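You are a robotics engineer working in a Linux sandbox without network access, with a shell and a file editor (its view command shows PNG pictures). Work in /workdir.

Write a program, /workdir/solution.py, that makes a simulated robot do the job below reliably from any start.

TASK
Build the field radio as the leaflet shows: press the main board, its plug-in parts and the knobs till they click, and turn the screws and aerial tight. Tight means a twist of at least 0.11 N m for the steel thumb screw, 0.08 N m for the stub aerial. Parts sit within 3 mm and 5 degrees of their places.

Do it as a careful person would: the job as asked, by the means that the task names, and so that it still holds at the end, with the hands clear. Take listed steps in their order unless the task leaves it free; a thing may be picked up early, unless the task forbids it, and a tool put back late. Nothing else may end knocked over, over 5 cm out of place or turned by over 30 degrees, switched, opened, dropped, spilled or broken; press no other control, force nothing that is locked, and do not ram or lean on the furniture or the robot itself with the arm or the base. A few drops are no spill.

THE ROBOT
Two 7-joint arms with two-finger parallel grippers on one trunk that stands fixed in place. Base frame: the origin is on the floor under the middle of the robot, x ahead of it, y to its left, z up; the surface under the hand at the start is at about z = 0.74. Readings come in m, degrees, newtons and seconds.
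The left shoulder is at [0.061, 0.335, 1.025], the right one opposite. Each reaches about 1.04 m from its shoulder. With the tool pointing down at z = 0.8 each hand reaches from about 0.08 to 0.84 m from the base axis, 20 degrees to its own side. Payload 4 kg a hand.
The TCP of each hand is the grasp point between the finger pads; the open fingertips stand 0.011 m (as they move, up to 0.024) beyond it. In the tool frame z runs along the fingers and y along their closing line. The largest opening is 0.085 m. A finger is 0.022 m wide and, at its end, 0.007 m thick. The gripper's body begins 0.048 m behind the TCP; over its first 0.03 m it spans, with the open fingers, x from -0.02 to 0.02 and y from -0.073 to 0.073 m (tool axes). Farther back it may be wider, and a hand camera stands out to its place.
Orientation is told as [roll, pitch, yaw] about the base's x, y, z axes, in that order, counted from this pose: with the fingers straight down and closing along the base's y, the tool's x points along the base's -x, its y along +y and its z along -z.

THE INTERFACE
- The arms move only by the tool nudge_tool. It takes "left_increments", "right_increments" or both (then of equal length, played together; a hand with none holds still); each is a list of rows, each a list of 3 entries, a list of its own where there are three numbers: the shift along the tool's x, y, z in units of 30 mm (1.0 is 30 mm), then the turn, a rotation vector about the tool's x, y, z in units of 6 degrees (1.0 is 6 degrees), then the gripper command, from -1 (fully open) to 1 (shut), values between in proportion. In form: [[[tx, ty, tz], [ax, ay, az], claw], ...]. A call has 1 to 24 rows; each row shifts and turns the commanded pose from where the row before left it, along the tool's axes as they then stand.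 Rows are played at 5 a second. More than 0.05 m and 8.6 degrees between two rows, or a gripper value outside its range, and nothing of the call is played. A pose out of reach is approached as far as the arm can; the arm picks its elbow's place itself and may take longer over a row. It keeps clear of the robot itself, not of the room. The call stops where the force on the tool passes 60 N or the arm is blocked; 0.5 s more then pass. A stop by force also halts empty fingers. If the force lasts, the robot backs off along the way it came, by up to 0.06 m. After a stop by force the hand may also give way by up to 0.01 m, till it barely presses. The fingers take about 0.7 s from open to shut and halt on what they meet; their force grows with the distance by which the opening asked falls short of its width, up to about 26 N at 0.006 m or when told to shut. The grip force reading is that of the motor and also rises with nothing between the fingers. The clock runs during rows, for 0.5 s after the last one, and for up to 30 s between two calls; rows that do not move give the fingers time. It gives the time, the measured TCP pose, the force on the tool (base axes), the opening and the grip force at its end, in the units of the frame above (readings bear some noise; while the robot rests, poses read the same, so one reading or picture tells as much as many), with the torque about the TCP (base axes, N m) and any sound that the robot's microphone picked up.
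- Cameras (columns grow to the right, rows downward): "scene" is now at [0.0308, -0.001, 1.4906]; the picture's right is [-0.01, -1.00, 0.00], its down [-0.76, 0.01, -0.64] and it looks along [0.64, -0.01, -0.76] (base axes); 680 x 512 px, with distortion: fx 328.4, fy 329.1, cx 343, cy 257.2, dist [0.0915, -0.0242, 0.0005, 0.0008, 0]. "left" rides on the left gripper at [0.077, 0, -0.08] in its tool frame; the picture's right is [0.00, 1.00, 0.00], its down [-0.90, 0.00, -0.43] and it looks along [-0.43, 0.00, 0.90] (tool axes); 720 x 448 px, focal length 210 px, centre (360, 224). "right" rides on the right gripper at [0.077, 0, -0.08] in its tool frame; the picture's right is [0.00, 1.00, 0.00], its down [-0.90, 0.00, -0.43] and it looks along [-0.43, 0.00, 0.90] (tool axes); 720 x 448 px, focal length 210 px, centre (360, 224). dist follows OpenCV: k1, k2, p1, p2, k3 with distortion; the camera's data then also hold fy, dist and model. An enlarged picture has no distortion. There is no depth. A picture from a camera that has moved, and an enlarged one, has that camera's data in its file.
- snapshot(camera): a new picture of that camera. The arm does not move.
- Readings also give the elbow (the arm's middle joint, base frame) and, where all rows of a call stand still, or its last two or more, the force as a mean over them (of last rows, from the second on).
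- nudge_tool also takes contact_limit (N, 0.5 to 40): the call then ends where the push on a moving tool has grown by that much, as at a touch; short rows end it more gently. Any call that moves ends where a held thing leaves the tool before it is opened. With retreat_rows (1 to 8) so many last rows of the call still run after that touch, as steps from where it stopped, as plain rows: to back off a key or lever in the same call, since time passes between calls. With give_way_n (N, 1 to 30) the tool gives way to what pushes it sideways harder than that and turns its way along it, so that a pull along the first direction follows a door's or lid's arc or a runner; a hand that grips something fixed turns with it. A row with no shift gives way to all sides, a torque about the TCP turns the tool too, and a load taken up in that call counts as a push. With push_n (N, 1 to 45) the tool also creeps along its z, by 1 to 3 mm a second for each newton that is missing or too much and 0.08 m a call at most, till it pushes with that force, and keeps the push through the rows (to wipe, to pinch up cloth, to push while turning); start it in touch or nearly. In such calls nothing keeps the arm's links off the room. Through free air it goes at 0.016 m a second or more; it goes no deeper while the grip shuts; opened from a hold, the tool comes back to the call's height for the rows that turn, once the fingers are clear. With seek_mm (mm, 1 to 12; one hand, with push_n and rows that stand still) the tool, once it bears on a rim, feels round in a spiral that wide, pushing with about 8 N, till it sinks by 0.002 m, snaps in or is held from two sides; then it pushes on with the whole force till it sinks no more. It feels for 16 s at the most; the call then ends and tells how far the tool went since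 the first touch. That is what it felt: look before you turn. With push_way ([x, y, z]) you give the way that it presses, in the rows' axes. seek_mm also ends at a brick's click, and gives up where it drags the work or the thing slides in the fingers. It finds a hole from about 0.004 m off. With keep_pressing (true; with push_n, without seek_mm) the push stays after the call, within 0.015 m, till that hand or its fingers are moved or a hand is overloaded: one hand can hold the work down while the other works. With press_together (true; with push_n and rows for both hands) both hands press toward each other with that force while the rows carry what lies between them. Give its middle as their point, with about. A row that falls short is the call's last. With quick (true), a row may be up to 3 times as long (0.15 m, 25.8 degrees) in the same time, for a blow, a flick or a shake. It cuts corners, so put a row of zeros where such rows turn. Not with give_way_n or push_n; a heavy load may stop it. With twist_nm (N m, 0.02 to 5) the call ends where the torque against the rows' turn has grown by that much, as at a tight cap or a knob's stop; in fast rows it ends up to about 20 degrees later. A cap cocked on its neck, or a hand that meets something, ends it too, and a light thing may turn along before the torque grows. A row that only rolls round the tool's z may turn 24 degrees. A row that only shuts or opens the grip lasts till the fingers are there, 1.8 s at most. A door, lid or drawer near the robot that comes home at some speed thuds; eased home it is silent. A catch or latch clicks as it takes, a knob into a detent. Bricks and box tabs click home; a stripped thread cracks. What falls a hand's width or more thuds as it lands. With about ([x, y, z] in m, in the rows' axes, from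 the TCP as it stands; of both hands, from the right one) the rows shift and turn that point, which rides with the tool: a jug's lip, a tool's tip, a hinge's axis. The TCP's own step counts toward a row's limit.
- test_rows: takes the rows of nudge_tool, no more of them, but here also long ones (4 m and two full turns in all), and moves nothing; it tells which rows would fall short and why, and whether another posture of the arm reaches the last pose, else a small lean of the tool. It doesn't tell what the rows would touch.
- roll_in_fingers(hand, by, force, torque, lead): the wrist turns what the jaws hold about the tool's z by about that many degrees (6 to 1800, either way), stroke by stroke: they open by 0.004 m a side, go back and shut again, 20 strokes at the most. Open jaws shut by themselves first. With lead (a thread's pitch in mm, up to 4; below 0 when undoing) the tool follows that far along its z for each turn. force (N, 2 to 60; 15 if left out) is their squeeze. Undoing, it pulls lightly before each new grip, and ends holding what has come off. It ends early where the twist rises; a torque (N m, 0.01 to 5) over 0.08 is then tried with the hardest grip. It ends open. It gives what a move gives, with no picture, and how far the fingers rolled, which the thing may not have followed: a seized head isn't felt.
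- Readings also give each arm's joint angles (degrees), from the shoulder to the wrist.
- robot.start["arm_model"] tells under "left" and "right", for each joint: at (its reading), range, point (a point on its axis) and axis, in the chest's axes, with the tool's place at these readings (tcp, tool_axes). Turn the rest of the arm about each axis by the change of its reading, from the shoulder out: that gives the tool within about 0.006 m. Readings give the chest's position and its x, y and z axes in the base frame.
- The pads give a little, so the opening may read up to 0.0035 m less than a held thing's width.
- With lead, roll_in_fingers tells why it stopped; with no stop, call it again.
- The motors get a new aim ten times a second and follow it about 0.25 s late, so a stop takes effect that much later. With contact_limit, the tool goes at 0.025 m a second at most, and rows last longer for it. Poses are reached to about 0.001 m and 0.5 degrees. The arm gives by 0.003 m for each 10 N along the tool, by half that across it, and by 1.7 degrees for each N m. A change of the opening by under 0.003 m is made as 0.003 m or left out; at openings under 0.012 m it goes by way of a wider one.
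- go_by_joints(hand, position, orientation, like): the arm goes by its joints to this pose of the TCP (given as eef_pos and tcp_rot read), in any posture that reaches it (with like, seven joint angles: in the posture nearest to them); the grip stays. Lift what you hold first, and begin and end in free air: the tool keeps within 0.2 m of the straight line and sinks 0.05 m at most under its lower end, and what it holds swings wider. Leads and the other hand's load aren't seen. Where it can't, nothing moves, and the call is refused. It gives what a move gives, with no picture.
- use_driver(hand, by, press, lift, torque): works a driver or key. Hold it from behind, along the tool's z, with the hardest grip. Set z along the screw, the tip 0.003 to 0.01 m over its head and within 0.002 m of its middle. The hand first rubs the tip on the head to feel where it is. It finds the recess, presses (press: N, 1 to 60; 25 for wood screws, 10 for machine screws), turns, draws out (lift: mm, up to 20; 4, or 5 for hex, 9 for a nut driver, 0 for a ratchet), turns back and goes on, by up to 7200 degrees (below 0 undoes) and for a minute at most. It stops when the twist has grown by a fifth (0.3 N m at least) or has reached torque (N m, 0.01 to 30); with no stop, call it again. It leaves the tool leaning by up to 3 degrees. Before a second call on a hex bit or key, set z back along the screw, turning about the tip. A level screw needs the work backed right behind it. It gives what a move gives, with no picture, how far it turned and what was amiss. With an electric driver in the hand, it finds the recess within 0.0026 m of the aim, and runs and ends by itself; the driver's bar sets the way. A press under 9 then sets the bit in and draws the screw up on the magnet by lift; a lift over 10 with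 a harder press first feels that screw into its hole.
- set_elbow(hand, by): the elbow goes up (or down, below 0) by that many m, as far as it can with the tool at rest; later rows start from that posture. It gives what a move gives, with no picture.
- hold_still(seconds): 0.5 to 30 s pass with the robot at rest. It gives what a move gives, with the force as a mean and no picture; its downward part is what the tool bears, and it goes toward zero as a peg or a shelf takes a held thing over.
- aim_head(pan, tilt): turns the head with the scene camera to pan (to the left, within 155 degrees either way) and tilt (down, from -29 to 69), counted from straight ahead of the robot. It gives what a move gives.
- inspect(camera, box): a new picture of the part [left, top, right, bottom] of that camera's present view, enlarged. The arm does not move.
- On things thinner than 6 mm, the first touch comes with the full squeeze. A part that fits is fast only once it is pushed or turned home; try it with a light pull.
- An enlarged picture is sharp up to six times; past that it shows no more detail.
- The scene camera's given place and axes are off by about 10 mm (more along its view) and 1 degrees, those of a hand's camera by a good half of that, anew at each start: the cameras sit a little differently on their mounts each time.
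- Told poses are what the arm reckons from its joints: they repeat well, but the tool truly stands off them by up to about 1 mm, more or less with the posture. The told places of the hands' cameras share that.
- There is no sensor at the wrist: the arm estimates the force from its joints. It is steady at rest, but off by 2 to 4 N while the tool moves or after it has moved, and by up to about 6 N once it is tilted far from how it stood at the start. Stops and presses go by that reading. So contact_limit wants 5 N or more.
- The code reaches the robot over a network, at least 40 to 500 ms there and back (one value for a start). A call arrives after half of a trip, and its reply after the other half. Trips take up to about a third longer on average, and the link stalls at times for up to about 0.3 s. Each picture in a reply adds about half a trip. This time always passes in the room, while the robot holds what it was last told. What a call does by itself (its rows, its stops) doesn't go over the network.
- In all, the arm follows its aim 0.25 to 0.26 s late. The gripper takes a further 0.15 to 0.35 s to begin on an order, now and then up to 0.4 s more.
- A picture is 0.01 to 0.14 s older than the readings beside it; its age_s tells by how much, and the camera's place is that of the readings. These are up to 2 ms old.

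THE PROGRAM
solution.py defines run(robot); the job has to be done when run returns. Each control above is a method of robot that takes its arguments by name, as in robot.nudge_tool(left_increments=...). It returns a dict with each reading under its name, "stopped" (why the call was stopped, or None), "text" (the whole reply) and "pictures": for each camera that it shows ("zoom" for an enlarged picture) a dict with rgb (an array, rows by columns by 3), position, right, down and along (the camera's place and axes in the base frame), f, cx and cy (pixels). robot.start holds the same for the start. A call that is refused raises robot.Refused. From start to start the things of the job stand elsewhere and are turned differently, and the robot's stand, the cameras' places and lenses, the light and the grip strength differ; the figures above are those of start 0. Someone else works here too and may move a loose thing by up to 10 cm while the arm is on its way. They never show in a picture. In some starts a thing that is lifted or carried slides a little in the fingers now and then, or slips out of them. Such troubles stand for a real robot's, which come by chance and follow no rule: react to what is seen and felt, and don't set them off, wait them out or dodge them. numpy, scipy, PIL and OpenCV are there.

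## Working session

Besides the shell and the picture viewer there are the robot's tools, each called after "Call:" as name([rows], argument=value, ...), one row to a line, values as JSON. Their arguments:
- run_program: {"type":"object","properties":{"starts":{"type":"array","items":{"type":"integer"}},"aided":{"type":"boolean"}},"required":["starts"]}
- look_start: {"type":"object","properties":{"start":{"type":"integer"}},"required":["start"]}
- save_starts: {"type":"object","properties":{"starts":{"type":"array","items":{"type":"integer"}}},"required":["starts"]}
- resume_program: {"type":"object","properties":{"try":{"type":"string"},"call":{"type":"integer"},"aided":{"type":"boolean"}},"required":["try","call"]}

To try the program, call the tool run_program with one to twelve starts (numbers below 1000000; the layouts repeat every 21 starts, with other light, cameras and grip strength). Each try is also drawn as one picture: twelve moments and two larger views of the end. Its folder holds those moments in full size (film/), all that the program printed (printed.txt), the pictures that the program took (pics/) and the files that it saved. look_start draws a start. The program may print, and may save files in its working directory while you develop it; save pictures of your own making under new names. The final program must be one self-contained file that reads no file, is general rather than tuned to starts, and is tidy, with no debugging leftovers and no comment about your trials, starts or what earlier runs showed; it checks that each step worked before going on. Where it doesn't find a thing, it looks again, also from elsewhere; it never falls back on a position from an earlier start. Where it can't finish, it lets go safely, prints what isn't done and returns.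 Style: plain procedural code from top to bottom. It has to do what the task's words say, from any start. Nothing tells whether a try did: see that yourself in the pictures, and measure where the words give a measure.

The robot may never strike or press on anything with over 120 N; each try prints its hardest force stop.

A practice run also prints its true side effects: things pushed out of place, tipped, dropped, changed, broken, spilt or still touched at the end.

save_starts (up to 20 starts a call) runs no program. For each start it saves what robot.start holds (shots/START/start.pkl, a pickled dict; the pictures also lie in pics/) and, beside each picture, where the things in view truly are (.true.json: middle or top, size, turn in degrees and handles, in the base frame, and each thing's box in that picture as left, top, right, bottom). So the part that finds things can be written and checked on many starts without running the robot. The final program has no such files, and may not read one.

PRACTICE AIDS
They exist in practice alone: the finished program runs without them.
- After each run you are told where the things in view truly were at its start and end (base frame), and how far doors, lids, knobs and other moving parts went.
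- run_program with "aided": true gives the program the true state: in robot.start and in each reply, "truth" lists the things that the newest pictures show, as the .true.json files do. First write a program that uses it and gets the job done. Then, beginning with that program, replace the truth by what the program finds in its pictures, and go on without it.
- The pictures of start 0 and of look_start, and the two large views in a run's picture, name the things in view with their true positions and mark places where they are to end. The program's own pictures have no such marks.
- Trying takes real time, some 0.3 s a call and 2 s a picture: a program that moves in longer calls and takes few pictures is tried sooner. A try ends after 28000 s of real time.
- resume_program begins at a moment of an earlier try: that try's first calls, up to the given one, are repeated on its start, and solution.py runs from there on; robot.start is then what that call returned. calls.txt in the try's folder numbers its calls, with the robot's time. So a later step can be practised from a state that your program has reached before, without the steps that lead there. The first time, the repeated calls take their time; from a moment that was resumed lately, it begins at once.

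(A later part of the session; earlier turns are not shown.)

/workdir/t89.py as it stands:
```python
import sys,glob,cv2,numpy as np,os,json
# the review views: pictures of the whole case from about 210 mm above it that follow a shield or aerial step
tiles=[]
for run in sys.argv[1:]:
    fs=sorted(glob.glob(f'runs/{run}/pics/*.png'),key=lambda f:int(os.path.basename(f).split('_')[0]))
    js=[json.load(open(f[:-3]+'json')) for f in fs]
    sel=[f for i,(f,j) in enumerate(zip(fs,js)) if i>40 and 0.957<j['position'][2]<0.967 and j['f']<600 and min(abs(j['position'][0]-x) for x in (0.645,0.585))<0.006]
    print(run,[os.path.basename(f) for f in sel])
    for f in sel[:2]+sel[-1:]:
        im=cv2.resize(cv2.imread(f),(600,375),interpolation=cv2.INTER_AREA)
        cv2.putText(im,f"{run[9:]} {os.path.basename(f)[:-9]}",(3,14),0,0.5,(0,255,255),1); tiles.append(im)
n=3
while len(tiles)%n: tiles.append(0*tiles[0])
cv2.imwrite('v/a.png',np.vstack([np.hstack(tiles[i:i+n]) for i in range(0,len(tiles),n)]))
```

View /workdir/v/b.png

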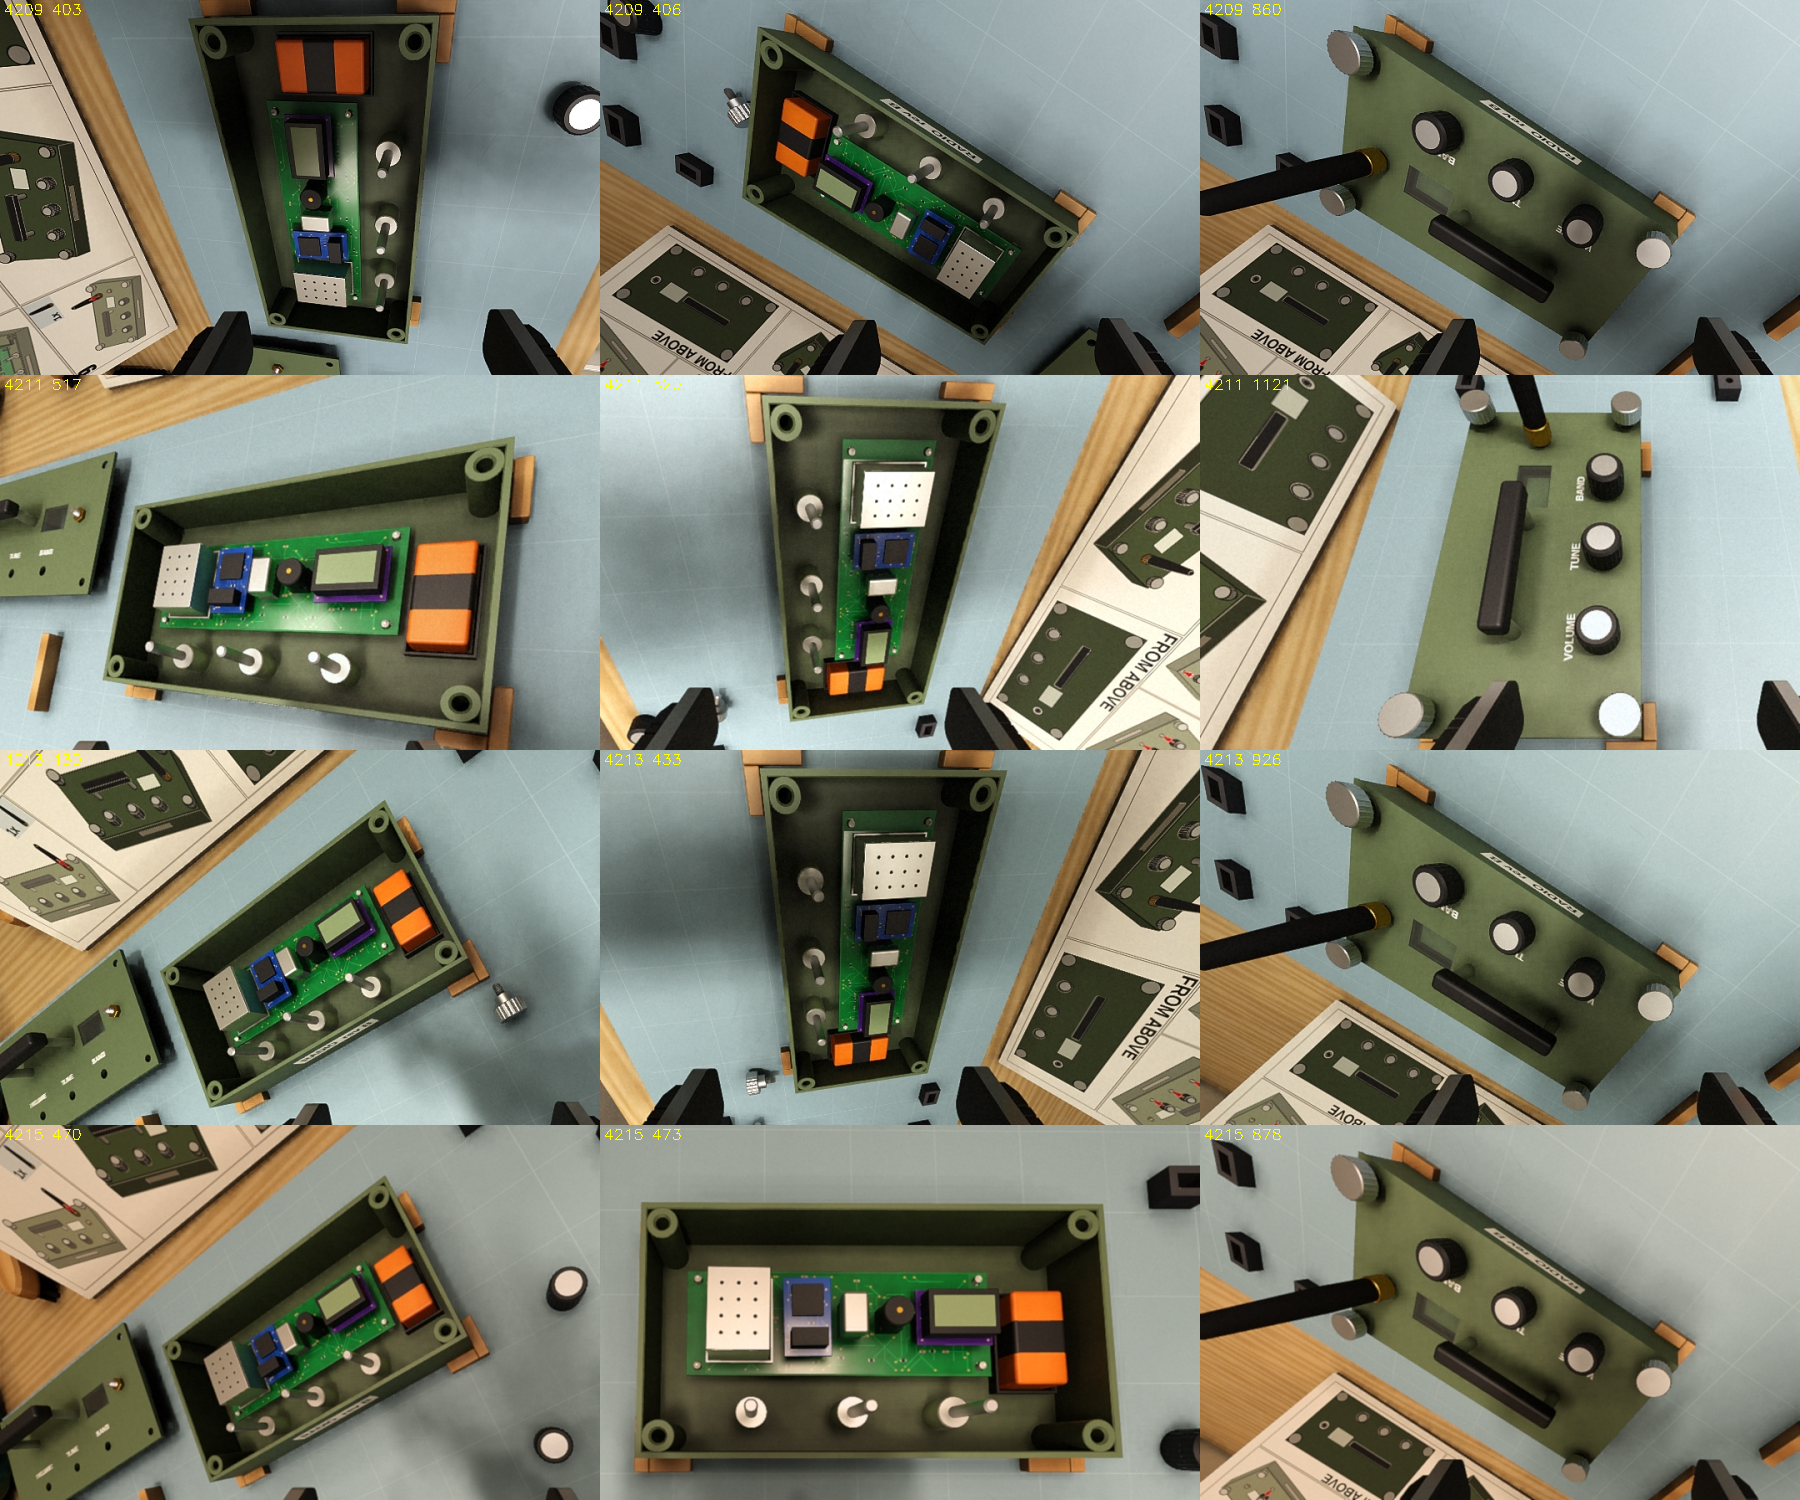

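View /workdir/v/a.png

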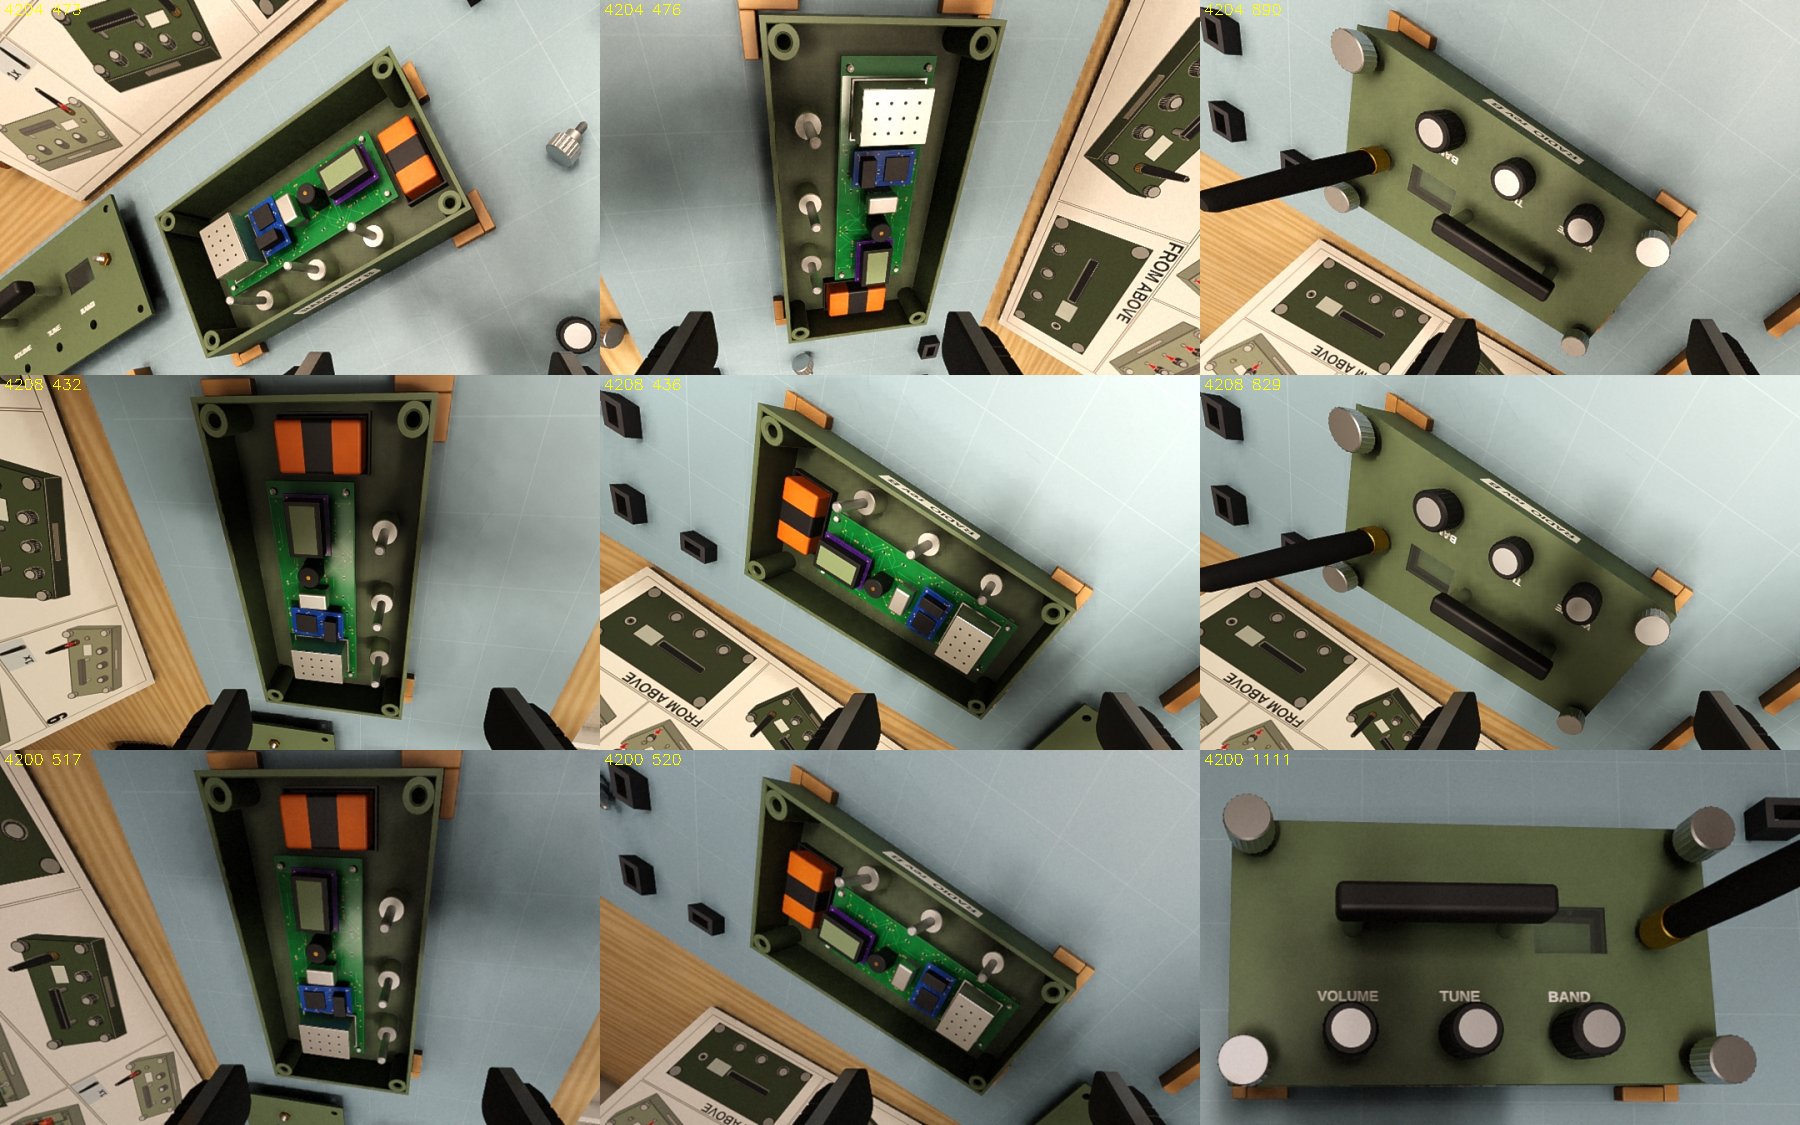

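Call:
run_program(starts=[4217,4206,4203,4212])

```text
start 4217: the program ran to its end; ended at 2205 s after 828 calls; force stops 0; side effects: none; picture: runs/032_start4217/film.png
truly, at the start (base frame, m): orange battery middle [0.503, 0.031, 0.757], turned 87.0 degrees; radio lid middle [0.77, 0.4, 0.78], turned -90.0 degrees; green main board middle [0.645, 0.395, 0.771], turned -90.0 degrees; red tuner module middle [0.707, -0.147, 0.761], turned 6.0 degrees; blue processor module middle [0.724, -0.308, 0.76], turned 96.0 degrees; purple display module middle [0.798, -0.272, 0.761], turned 41.0 degrees; silver crystal middle [0.744, -0.112, 0.758], turned 139.0 degrees; black buzzer middle [0.85, -0.183, 0.761], turned 71.0 degrees; tin shield middle [0.596, 0.104, 0.762], turned 94.0 degrees; steel thumb screw middle [0.575, -0.015, 0.762], turned -173.0 degrees; steel thumb screw middle [0.539, -0.076, 0.762], turned 62.0 degrees; steel thumb screw middle [0.593, -0.21, 0.762], turned 7.0 degrees; steel thumb screw middle [0.601, -0.291, 0.762], turned 30.0 degrees; black radio knob middle [0.643, -0.065, 0.761], turned -90.0 degrees; black radio knob middle [0.602, -0.084, 0.761], turned 86.0 degrees; black radio knob middle [0.516, -0.201, 0.761], turned -77.0 degrees
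truly, at the end (base frame, m): orange battery middle [0.705, 0.032, 0.765], turned 90.0 degrees; radio lid middle [0.705, 0.119, 0.802], turned -90.0 degrees; green main board middle [0.715, 0.131, 0.767], turned -90.0 degrees; red tuner module middle [0.715, 0.183, 0.773], turned -90.0 degrees; purple display module middle [0.715, 0.075, 0.774], turned -90.0 degrees; silver crystal middle [0.715, 0.126, 0.773], turned -91.0 degrees; black buzzer middle [0.715, 0.106, 0.774], turned -2.0 degrees; tin shield middle [0.715, 0.183, 0.775], turned 90.0 degrees; steel thumb screw middle [0.655, 0.219, 0.794], turned -64.0 degrees; steel thumb screw middle [0.755, 0.219, 0.794], turned -141.0 degrees; steel thumb screw middle [0.755, 0.019, 0.794], turned -49.0 degrees; steel thumb screw middle [0.655, 0.019, 0.794], turned -169.0 degrees; black radio knob middle [0.667, 0.127, 0.802], turned -67.0 degrees; black radio knob middle [0.667, 0.177, 0.802], turned 81.0 degrees; black radio knob middle [0.667, 0.077, 0.802], turned -66.0 degrees; stub aerial middle [0.713, 0.037, 0.842], turned -74.0 degrees
The radio is built.

start 4206: the program ran to its end; ended at 2339 s after 957 calls; force stops 0; side effects: none; picture: runs/032_start4206/film.png
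truly, at the start (base frame, m): orange battery middle [0.57, 0.434, 0.761], turned 25.0 degrees; radio lid middle [0.77, 0.45, 0.78], turned -90.0 degrees; green main board middle [0.645, 0.445, 0.771], turned -90.0 degrees; red tuner module middle [0.799, 0.022, 0.76], turned 0.0 degrees; blue processor module middle [0.64, -0.157, 0.76], turned -85.0 degrees; purple display module middle [0.717, -0.277, 0.75], turned 127.0 degrees; silver crystal middle [0.775, -0.195, 0.758], turned 15.0 degrees; black buzzer middle [0.807, -0.115, 0.761], turned 37.0 degrees; tin shield middle [0.503, 0.186, 0.758], turned 83.0 degrees; steel thumb screw middle [0.553, 0.018, 0.762], turned -34.0 degrees; steel thumb screw middle [0.59, -0.092, 0.762], turned 91.0 degrees; steel thumb screw middle [0.526, -0.143, 0.762], turned -47.0 degrees; steel thumb screw middle [0.639, -0.22, 0.762], turned 63.0 degrees; black radio knob middle [0.654, 0.029, 0.761], turned -22.0 degrees; black radio knob middle [0.624, -0.015, 0.761], turned 131.0 degrees; black radio knob middle [0.608, 0.105, 0.761], turned 140.0 degrees
truly, at the end (base frame, m): orange battery middle [0.706, 0.081, 0.765], turned -90.0 degrees; radio lid middle [0.706, 0.168, 0.802], turned -90.0 degrees; red tuner module middle [0.715, 0.233, 0.773], turned -89.0 degrees; purple display module middle [0.715, 0.125, 0.774], turned -90.0 degrees; black buzzer middle [0.715, 0.156, 0.774], turned -91.0 degrees; tin shield middle [0.715, 0.233, 0.775], turned 90.0 degrees; steel thumb screw middle [0.655, 0.069, 0.794], turned 150.0 degrees; steel thumb screw middle [0.755, 0.069, 0.794], turned -125.0 degrees; steel thumb screw middle [0.656, 0.269, 0.794], turned -158.0 degrees; steel thumb screw middle [0.756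, 0.269, 0.794], turned -92.0 degrees; black radio knob middle [0.667, 0.177, 0.802], turned 38.0 degrees; black radio knob middle [0.668, 0.227, 0.802], turned 146.0 degrees; black radio knob middle [0.667, 0.127, 0.802], turned 141.0 degrees; stub aerial middle [0.713, 0.086, 0.842], turned 40.0 degrees; teal t-shirt middle [0.629, 0.785, 0.778], its own corners (two of the hem, then the upper outer ends) [[0.638, 0.907, 0.746], [0.619, 0.759, 0.745], [0.686, 0.779, 0.745], [0.653, 0.823, 0.75]], the middle of its top edge [0.655, 0.827, 0.77], 18% lying open; laundry basket middle [0.625, 0.79, 0.78], turned -90.0 degrees
Trouble: the fingers missed the tuner.
Trouble: the fingers missed the tuner.
Trouble: the battery slipped out of the fingers.
Trouble: the aerial is not where it was.
The radio is built.

start 4203: the program ran to its end; ended at 1280 s after 935 calls; force stops 0; side effects: none; picture: runs/032_start4203/film.png
truly, at the start (base frame, m): orange battery middle [0.536, 0.385, 0.761], turned 58.0 degrees; radio lid middle [0.77, 0.4, 0.78], turned -90.0 degrees; green main board middle [0.645, 0.395, 0.771], turned -90.0 degrees; red tuner module middle [0.63, -0.198, 0.76], turned -118.0 degrees; blue processor module middle [0.669, -0.041, 0.76], turned 78.0 degrees; purple display module middle [0.522, -0.215, 0.761], turned 15.0 degrees; silver crystal middle [0.575, -0.264, 0.758], turned -95.0 degrees; black buzzer middle [0.583, 0.122, 0.761], turned -131.0 degrees; tin shield middle [0.524, 0.057, 0.762], turned 51.0 degrees; steel thumb screw middle [0.614, -0.12, 0.762], turned 139.0 degrees; steel thumb screw middle [0.661, -0.082, 0.762], turned 35.0 degrees; steel thumb screw middle [0.801, -0.084, 0.765], turned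 -109.0 degrees; steel thumb screw middle [0.846, -0.236, 0.762], turned -112.0 degrees; black radio knob middle [0.533, -0.001, 0.761], turned -124.0 degrees; black radio knob middle [0.516, -0.074, 0.761], turned 148.0 degrees; black radio knob middle [0.777, -0.285, 0.761], turned 170.0 degrees
truly, at the end (base frame, m): orange battery middle [0.536, 0.385, 0.761], turned 58.0 degrees; radio lid middle [0.77, 0.4, 0.78], turned -90.0 degrees; green main board middle [0.714, 0.131, 0.767], turned -90.0 degrees; red tuner module middle [0.715, 0.183, 0.773], turned -91.0 degrees; blue processor module middle [0.714, 0.149, 0.774], turned -89.0 degrees; purple display module middle [0.714, 0.075, 0.774], turned -90.0 degrees; silver crystal middle [0.575, -0.264, 0.758], turned -95.0 degrees; black buzzer middle [0.583, 0.122, 0.761], turned -131.0 degrees; tin shield middle [0.524, 0.057, 0.762], turned 51.0 degrees; steel thumb screw middle [0.614, -0.12, 0.762], turned 49.0 degrees; steel thumb screw middle [0.604, -0.039, 0.762], turned -3.0 degrees; steel thumb screw middle [0.809, -0.085, 0.762], turned -26.0 degrees; steel thumb screw middle [0.845, -0.235, 0.762], turned 158.0 degrees; black radio knob middle [0.533, -0.001, 0.761], turned -124.0 degrees; black radio knob middle [0.516, -0.074, 0.761], turned 148.0 degrees; black radio knob middle [0.777, -0.285, 0.761], turned 170.0 degrees
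Trouble: the fingers missed the crystal.
Trouble: the fingers missed the crystal.
Trouble: the fingers missed the crystal.
Trouble: the fingers missed the crystal.
Trouble: the crystal is not to be seen.
Trouble: the crystal is not where it was.
Trouble: the crystal is not to be seen.
Trouble: the crystal is not where it was.
Trouble: the crystal is not to be seen.
Trouble: the crystal is not where it was.
Trouble: the crystal is not where it was.
Trouble: the crystal is not to be seen.
Trouble: the crystal is not where it was.
Trouble: the crystal is not where it was.
Trouble: the crystal is not where it was.
Trouble: the crystal is not where it was.
Trouble: the crystal is not where it was.
Trouble: the crystal is not where it was.
Trouble: the crystal is not where it was.
Trouble: the crystal is not to be seen.
Trouble: the crystal is not where it was.
Trouble: the crystal is not where it was.
Trouble: the crystal is not to be seen.
Not done: crystal, buzzer, battery, shield, lid, screw, knob, aerial.

start 4212: the program ran to its end; ended at 2382 s after 877 calls; force stops 0; side effects: none; picture: runs/032_start4212/film.png
truly, at the start (base frame, m): orange battery middle [0.561, 0.036, 0.761], turned 105.0 degrees; radio lid middle [0.77, 0.35, 0.78], turned -90.0 degrees; green main board middle [0.645, 0.345, 0.771], turned -90.0 degrees; red tuner module middle [0.835, -0.331, 0.76], turned -116.0 degrees; blue processor module middle [0.846, -0.193, 0.76], turned -88.0 degrees; purple display module middle [0.78, -0.322, 0.761], turned -99.0 degrees; silver crystal middle [0.517, -0.345, 0.758], turned 148.0 degrees; black buzzer middle [0.652, -0.247, 0.761], turned -156.0 degrees; tin shield middle [0.516, -0.247, 0.762], turned -160.0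 degrees; steel thumb screw middle [0.582, -0.073, 0.762], turned 102.0 degrees; steel thumb screw middle [0.641, -0.116, 0.762], turned -54.0 degrees; steel thumb screw middle [0.729, -0.158, 0.762], turned -100.0 degrees; steel thumb screw middle [0.722, -0.304, 0.762], turned 162.0 degrees; black radio knob middle [0.49, -0.176, 0.751], turned -86.0 degrees; black radio knob middle [0.61, -0.161, 0.761], turned -123.0 degrees; black radio knob middle [0.815, 0.019, 0.761], turned -136.0 degrees
truly, at the end (base frame, m): orange battery middle [0.705, -0.019, 0.765], turned 90.0 degrees; radio lid middle [0.706, 0.069, 0.802], turned -90.0 degrees; red tuner module middle [0.716, 0.133, 0.773], turned -92.0 degrees; blue processor module middle [0.716, 0.099, 0.774], turned -90.0 degrees; purple display module middle [0.715, 0.025, 0.775], turned -89.0 degrees; silver crystal middle [0.716, 0.076, 0.773], turned -90.0 degrees; black buzzer middle [0.716, 0.056, 0.774], turned 180.0 degrees; tin shield middle [0.716, 0.133, 0.775], turned 90.0 degrees; steel thumb screw middle [0.656, 0.169, 0.794], turned -155.0 degrees; steel thumb screw middle [0.755, -0.031, 0.794], turned 171.0 degrees; steel thumb screw middle [0.655, -0.031, 0.794], turned -82.0 degrees; steel thumb screw middle [0.756, 0.169, 0.794], turned -64.0 degrees; black radio knob middle [0.668, 0.127, 0.802], turned 114.0 degrees; black radio knob middle [0.668, 0.027, 0.802], turned -115.0 degrees; black radio knob middle [0.668, 0.077, 0.802], turned -154.0 degrees; stub aerial middle [0.714, -0.013, 0.842], turned -54.0 degrees
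Trouble: the screw slipped out of the fingers.
The radio is built.
```

```bash
cd /workdir && cmp solution.py final_v2.txt && echo same && wc -l solution.py && timeout 200 python t89.py 032_start4217 032_start4206 032_start4212; ls -la v/a.png
```

```text
same
2529 solution.py
032_start4217 ['468_zoom.png', '471_zoom.png', '884_zoom.png', '887_zoom.png']
032_start4206 ['521_zoom.png', '524_zoom.png', '1013_zoom.png', '1017_zoom.png']
032_start4212 ['469_zoom.png', '473_zoom.png', '935_zoom.png', '939_zoom.png']
-rw-r--r-- 1 agent agent 2944798 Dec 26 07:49 v/a.png
```

```bash
cd /workdir && cat runs/032_start4203/printed.txt | tail -40; ls runs/032_start4203 | head; cat t102.py | head -50
```

```text
Trouble: the fingers missed the crystal.
Trouble: the fingers missed the crystal.
Trouble: the fingers missed the crystal.
Trouble: the fingers missed the crystal.
Trouble: the crystal is not to be seen.
Trouble: the crystal is not where it was.
Trouble: the crystal is not to be seen.
Trouble: the crystal is not where it was.
Trouble: the crystal is not to be seen.
Trouble: the crystal is not where it was.
Trouble: the crystal is not where it was.
Trouble: the crystal is not to be seen.
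Trouble: the crystal is not where it was.
Trouble: the crystal is not where it was.
Trouble: the crystal is not where it was.
Trouble: the crystal is not where it was.
Trouble: the crystal is not where it was.
Trouble: the crystal is not where it was.
Trouble: the crystal is not where it was.
Trouble: the crystal is not to be seen.
Trouble: the crystal is not where it was.
Trouble: the crystal is not where it was.
Trouble: the crystal is not to be seen.
Not done: crystal, buzzer, battery, shield, lid, screw, knob, aerial.
calls.txt
film
film.png
pics
printed.txt
solution.py
import sys,glob,json,cv2,numpy as np,os
# crops round a base-frame point from all pictures of a run that show it
run=sys.argv[1];P=np.array(eval(sys.argv[2]))/1000;half=float(sys.argv[3])/1000
lo,hi=(map(int,sys.argv[4].split('~')) if len(sys.argv)>4 else (0,10**6))
fs=sorted(glob.glob(f'runs/{run}/pics/*.json'),key=lambda f:int(os.path.basename(f).split('_')[0]))
tiles=[];S=int(os.environ.get('S',150))
for f in fs:
    n=int(os.path.basename(f).split('_')[0])
    if not lo<=n<=hi: continue
    d=json.load(open(f))
    try: A=np.array([d['right'],d['down'],d['along']]);p=A@(P-np.array(d['position']))
    except Exception: print(d.keys());break
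    if p[2]<0.03: continue
    u,v=d['cx']+d['f']*p[0]/p[2],d['cy']+d['f']*p[1]/p[2]
    if not(5<u<715 and 5<v<443): continue
    im=cv2.imread(f[:-5]+'.png');r=d['f']*half/p[2]
    M=np.float32([[S/2/r,0,S/2-u*S/2/r],[0,S/2/r,S/2-v*S/2/r]])
    t=cv2.warpAffine(im,M,(S,S),flags=cv2.INTER_AREA);cv2.putText(t,os.path.basename(f)[:-5],(2,12),0,0.4,(0,255,255),1);tiles.append(t)
print(len(tiles))
mx=int(os.environ.get('MX',60))
if len(tiles)>mx: tiles=[tiles[i] for i in np.linspace(0,len(tiles)-1,mx).astype(int)]
n=1500//S
while len(tiles)%n: tiles.append(0*tiles[0])
cv2.imwrite('v/a.png',np.vstack([np.hstack(tiles[i:i+n]) for i in range(0,len(tiles),n)]))
```

View /workdir/v/a.png

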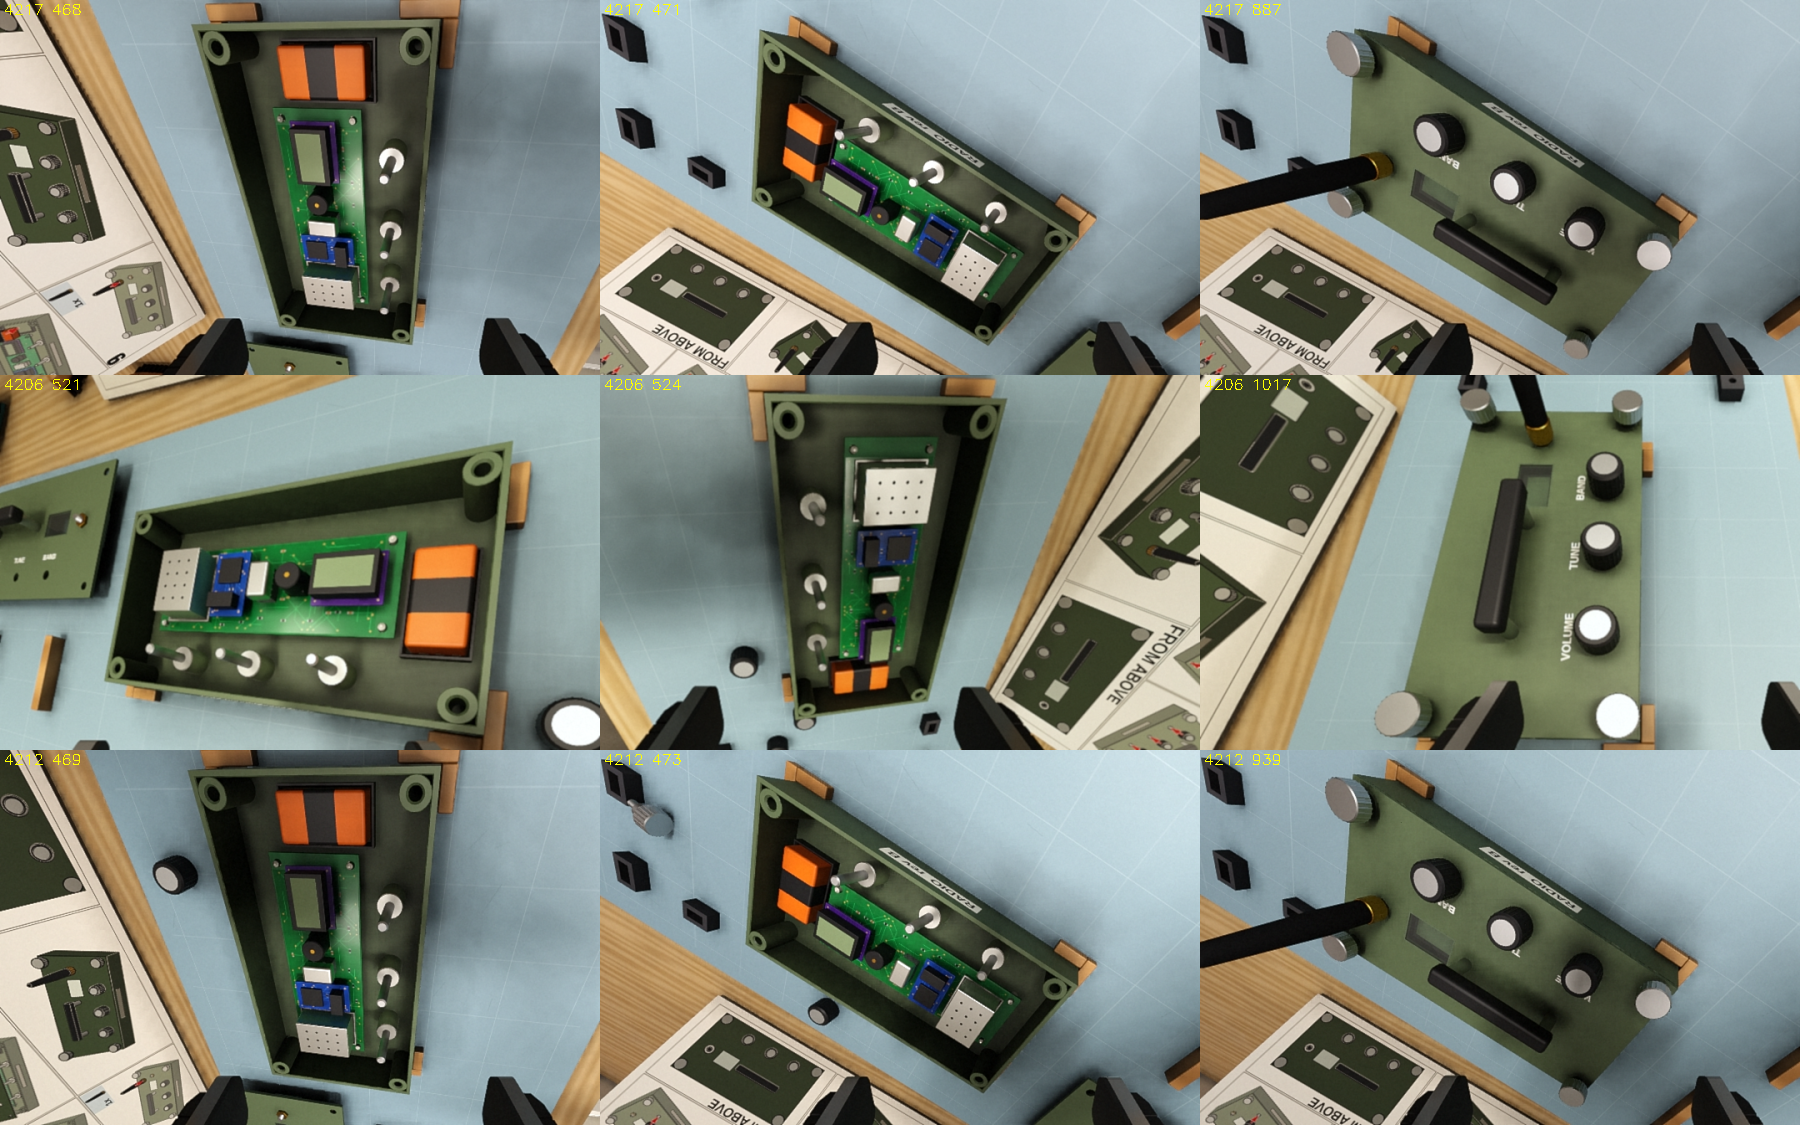

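```bash
cd /workdir && S=150 MX=50 timeout 200 python t102.py 032_start4203 "(640,-65,750)" 60 200~420; grep -n "" runs/032_start4203/calls.txt | tail -3
```

```text
10
933:933 1266.6 s inspect
934:934 1274.8 s test_rows
935:935 1279.6 s nudge_tool
```

View /workdir/v/a.png

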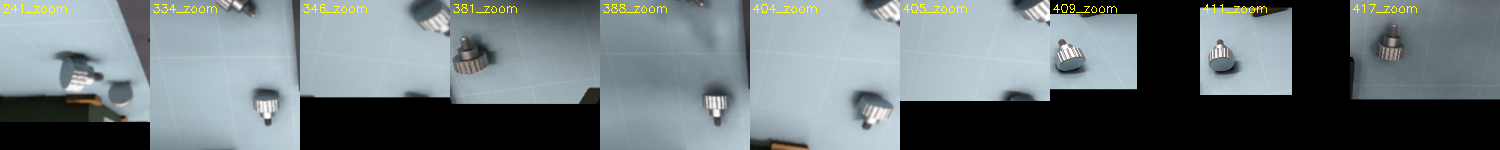

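```bash
cd /workdir && python - <<'E'
import glob,os,cv2,numpy as np
fs=sorted(glob.glob('runs/032_start4203/pics/*.png'),key=lambda f:int(os.path.basename(f).split('_')[0]))
fs=[f for f in fs if 325<=int(os.path.basename(f).split('_')[0])<=425]
print([os.path.basename(f) for f in fs])
t=[]
for f in fs[:30]:
    im=cv2.resize(cv2.imread(f),(300,200),interpolation=cv2.INTER_AREA);cv2.putText(im,os.path.basename(f)[:-4],(2,14),0,0.5,(0,255,255),1);t.append(im)
while len(t)%5:t.append(0*t[0])
cv2.imwrite('v/b.png',np.vstack([np.hstack(t[i:i+5]) for i in range(0,len(t),5)]))
E
head -20 runs/032_start4203/printed.txt
```

```text
['325_zoom.png', '334_zoom.png', '335_zoom.png', '338_zoom.png', '339_zoom.png', '342_zoom.png', '343_zoom.png', '346_zoom.png', '347_zoom.png', '353_zoom.png', '354_zoom.png', '357_zoom.png', '358_zoom.png', '361_zoom.png', '362_zoom.png', '365_zoom.png', '366_zoom.png', '369_zoom.png', '370_zoom.png', '373_zoom.png', '374_zoom.png', '377_zoom.png', '378_zoom.png', '381_zoom.png', '382_zoom.png', '388_zoom.png', '389_zoom.png', '392_zoom.png', '393_zoom.png', '396_zoom.png', '397_zoom.png', '400_zoom.png', '401_zoom.png', '404_zoom.png', '405_zoom.png', '409_zoom.png', '411_zoom.png', '417_zoom.png', '418_zoom.png', '421_zoom.png', '422_zoom.png']
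Trouble: the fingers missed the crystal.
Trouble: the fingers missed the crystal.
Trouble: the fingers missed the crystal.
Trouble: the fingers missed the crystal.
Trouble: the crystal is not to be seen.
Trouble: the crystal is not where it was.
Trouble: the crystal is not to be seen.
Trouble: the crystal is not where it was.
Trouble: the crystal is not to be seen.
Trouble: the crystal is not where it was.
Trouble: the crystal is not where it was.
Trouble: the crystal is not to be seen.
Trouble: the crystal is not where it was.
Trouble: the crystal is not where it was.
Trouble: the crystal is not where it was.
Trouble: the crystal is not where it was.
Trouble: the crystal is not where it was.
Trouble: the crystal is not where it was.
Trouble: the crystal is not where it was.
Trouble: the crystal is not to be seen.
```

View /workdir/v/b.png

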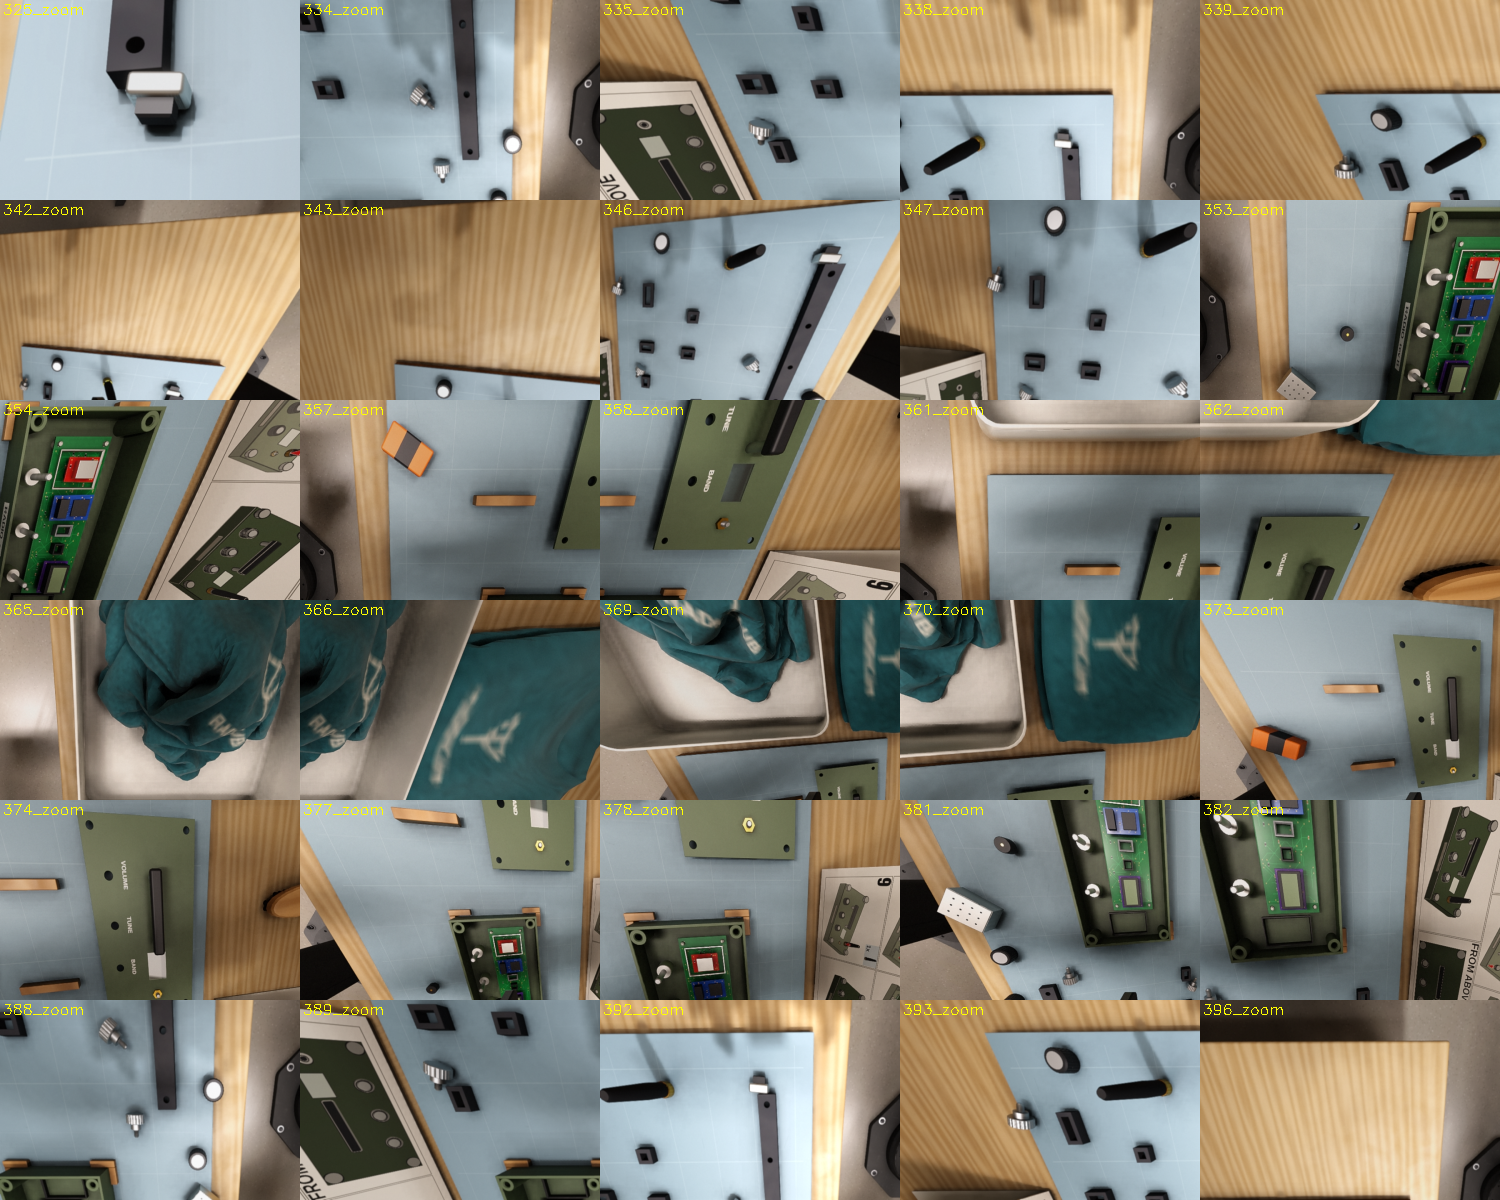

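```bash
cd /workdir && python - <<'E'
import glob,os,cv2,numpy as np
fs=sorted(glob.glob('runs/032_start4203/pics/*.png'),key=lambda f:int(os.path.basename(f).split('_')[0]))
fs=[f for f in fs if 232<=int(os.path.basename(f).split('_')[0])<=333]
print([os.path.basename(f) for f in fs])
t=[]
for f in fs[-30:]:
    im=cv2.resize(cv2.imread(f),(300,200),interpolation=cv2.INTER_AREA);cv2.putText(im,os.path.basename(f)[:-4],(2,14),0,0.5,(0,255,255),1);t.append(im)
while len(t)%5:t.append(0*t[0])
cv2.imwrite('v/b.png',np.vstack([np.hstack(t[i:i+5]) for i in range(0,len(t),5)]))
E
sed -n 236,334p runs/032_start4203/calls.txt | awk '{printf "%s %s %s | ", $1,$2,$4}'; echo; grep -n "missed" solution.py
```

```text
['234_zoom.png', '239_zoom.png', '241_zoom.png', '250_zoom.png', '252_zoom.png', '257_zoom.png', '260_zoom.png', '264_zoom.png', '266_zoom.png', '269_zoom.png', '272_zoom.png', '284_zoom.png', '286_zoom.png', '291_zoom.png', '293_zoom.png', '298_zoom.png', '301_zoom.png', '304_zoom.png', '306_zoom.png', '316_zoom.png', '318_zoom.png', '323_zoom.png', '325_zoom.png']
236 444.7 inspect | 237 444.9 test_rows | 238 447.7 nudge_tool | 239 447.9 inspect | 240 455.8 test_rows | 241 461.4 nudge_tool | 242 463.4 nudge_tool | 243 464.8 nudge_tool | 244 466.1 nudge_tool | 245 466.9 nudge_tool | 246 468.3 nudge_tool | 247 473.7 test_rows | 248 479.1 nudge_tool | 249 481.2 nudge_tool | 250 481.3 inspect | 251 483.4 nudge_tool | 252 483.5 inspect | 253 491.3 test_rows | 254 497.5 nudge_tool | 255 499.3 nudge_tool | 256 499.4 inspect | 257 500.7 nudge_tool | 258 500.8 inspect | 259 513.6 test_rows | 260 519.2 nudge_tool | 261 522.0 nudge_tool | 262 522.1 inspect | 263 522.4 test_rows | 264 525.8 nudge_tool | 265 525.9 inspect | 266 531.8 test_rows | 267 533.9 nudge_tool | 268 534.0 inspect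 | 269 535.1 nudge_tool | 270 535.2 inspect | 271 548.5 nudge_tool | 272 549.9 nudge_tool | 273 551.1 nudge_tool | 274 551.9 nudge_tool | 275 553.4 nudge_tool | 276 561.2 test_rows | 277 566.7 nudge_tool | 278 568.5 nudge_tool | 279 568.6 inspect | 280 570.5 nudge_tool | 281 570.6 inspect | 282 576.5 test_rows | 283 582.0 nudge_tool | 284 583.8 nudge_tool | 285 584.0 inspect | 286 585.3 nudge_tool | 287 585.4 inspect | 288 593.5 nudge_tool | 289 594.9 nudge_tool | 290 596.2 nudge_tool | 291 597.0 nudge_tool | 292 598.4 nudge_tool | 293 598.6 test_rows | 294 604.0 nudge_tool | 295 605.9 nudge_tool | 296 606.0 inspect | 297 606.2 inspect | 298 606.4 test_rows | 299 607.9 nudge_tool | 300 608.0 inspect | 301 608.2 inspect | 302 608.4 test_rows | 303 610.4 nudge_tool | 304 610.5 inspect | 305 610.7 inspect | 306 610.9 test_rows | 307 612.3 nudge_tool | 308 612.4 inspect | 309 612.6 inspect | 310 616.5 test_rows | 311 619.5 nudge_tool | 312 619.6 test_rows | 313 623.1 nudge_tool | 314 623.2 inspect | 315 623.4 inspect | 316 623.6 test_rows | 317 625.8 nudge_tool | 318 625.9 inspect | 319 626.1 inspect | 320 626.3 test_rows | 321 627.7 nudge_tool | 322 627.8 inspect | 323 628.0 inspect | 324 628.2 test_rows | 325 632.0 nudge_tool | 326 632.1 inspect | 327 632.3 inspect | 328 632.5 test_rows | 329 635.9 nudge_tool | 330 636.0 inspect | 331 636.2 inspect | 332 636.4 test_rows | 333 640.7 nudge_tool | 334 640.8 inspect | 
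2171:        raise Trouble(f'the fingers missed the {kind}')
```

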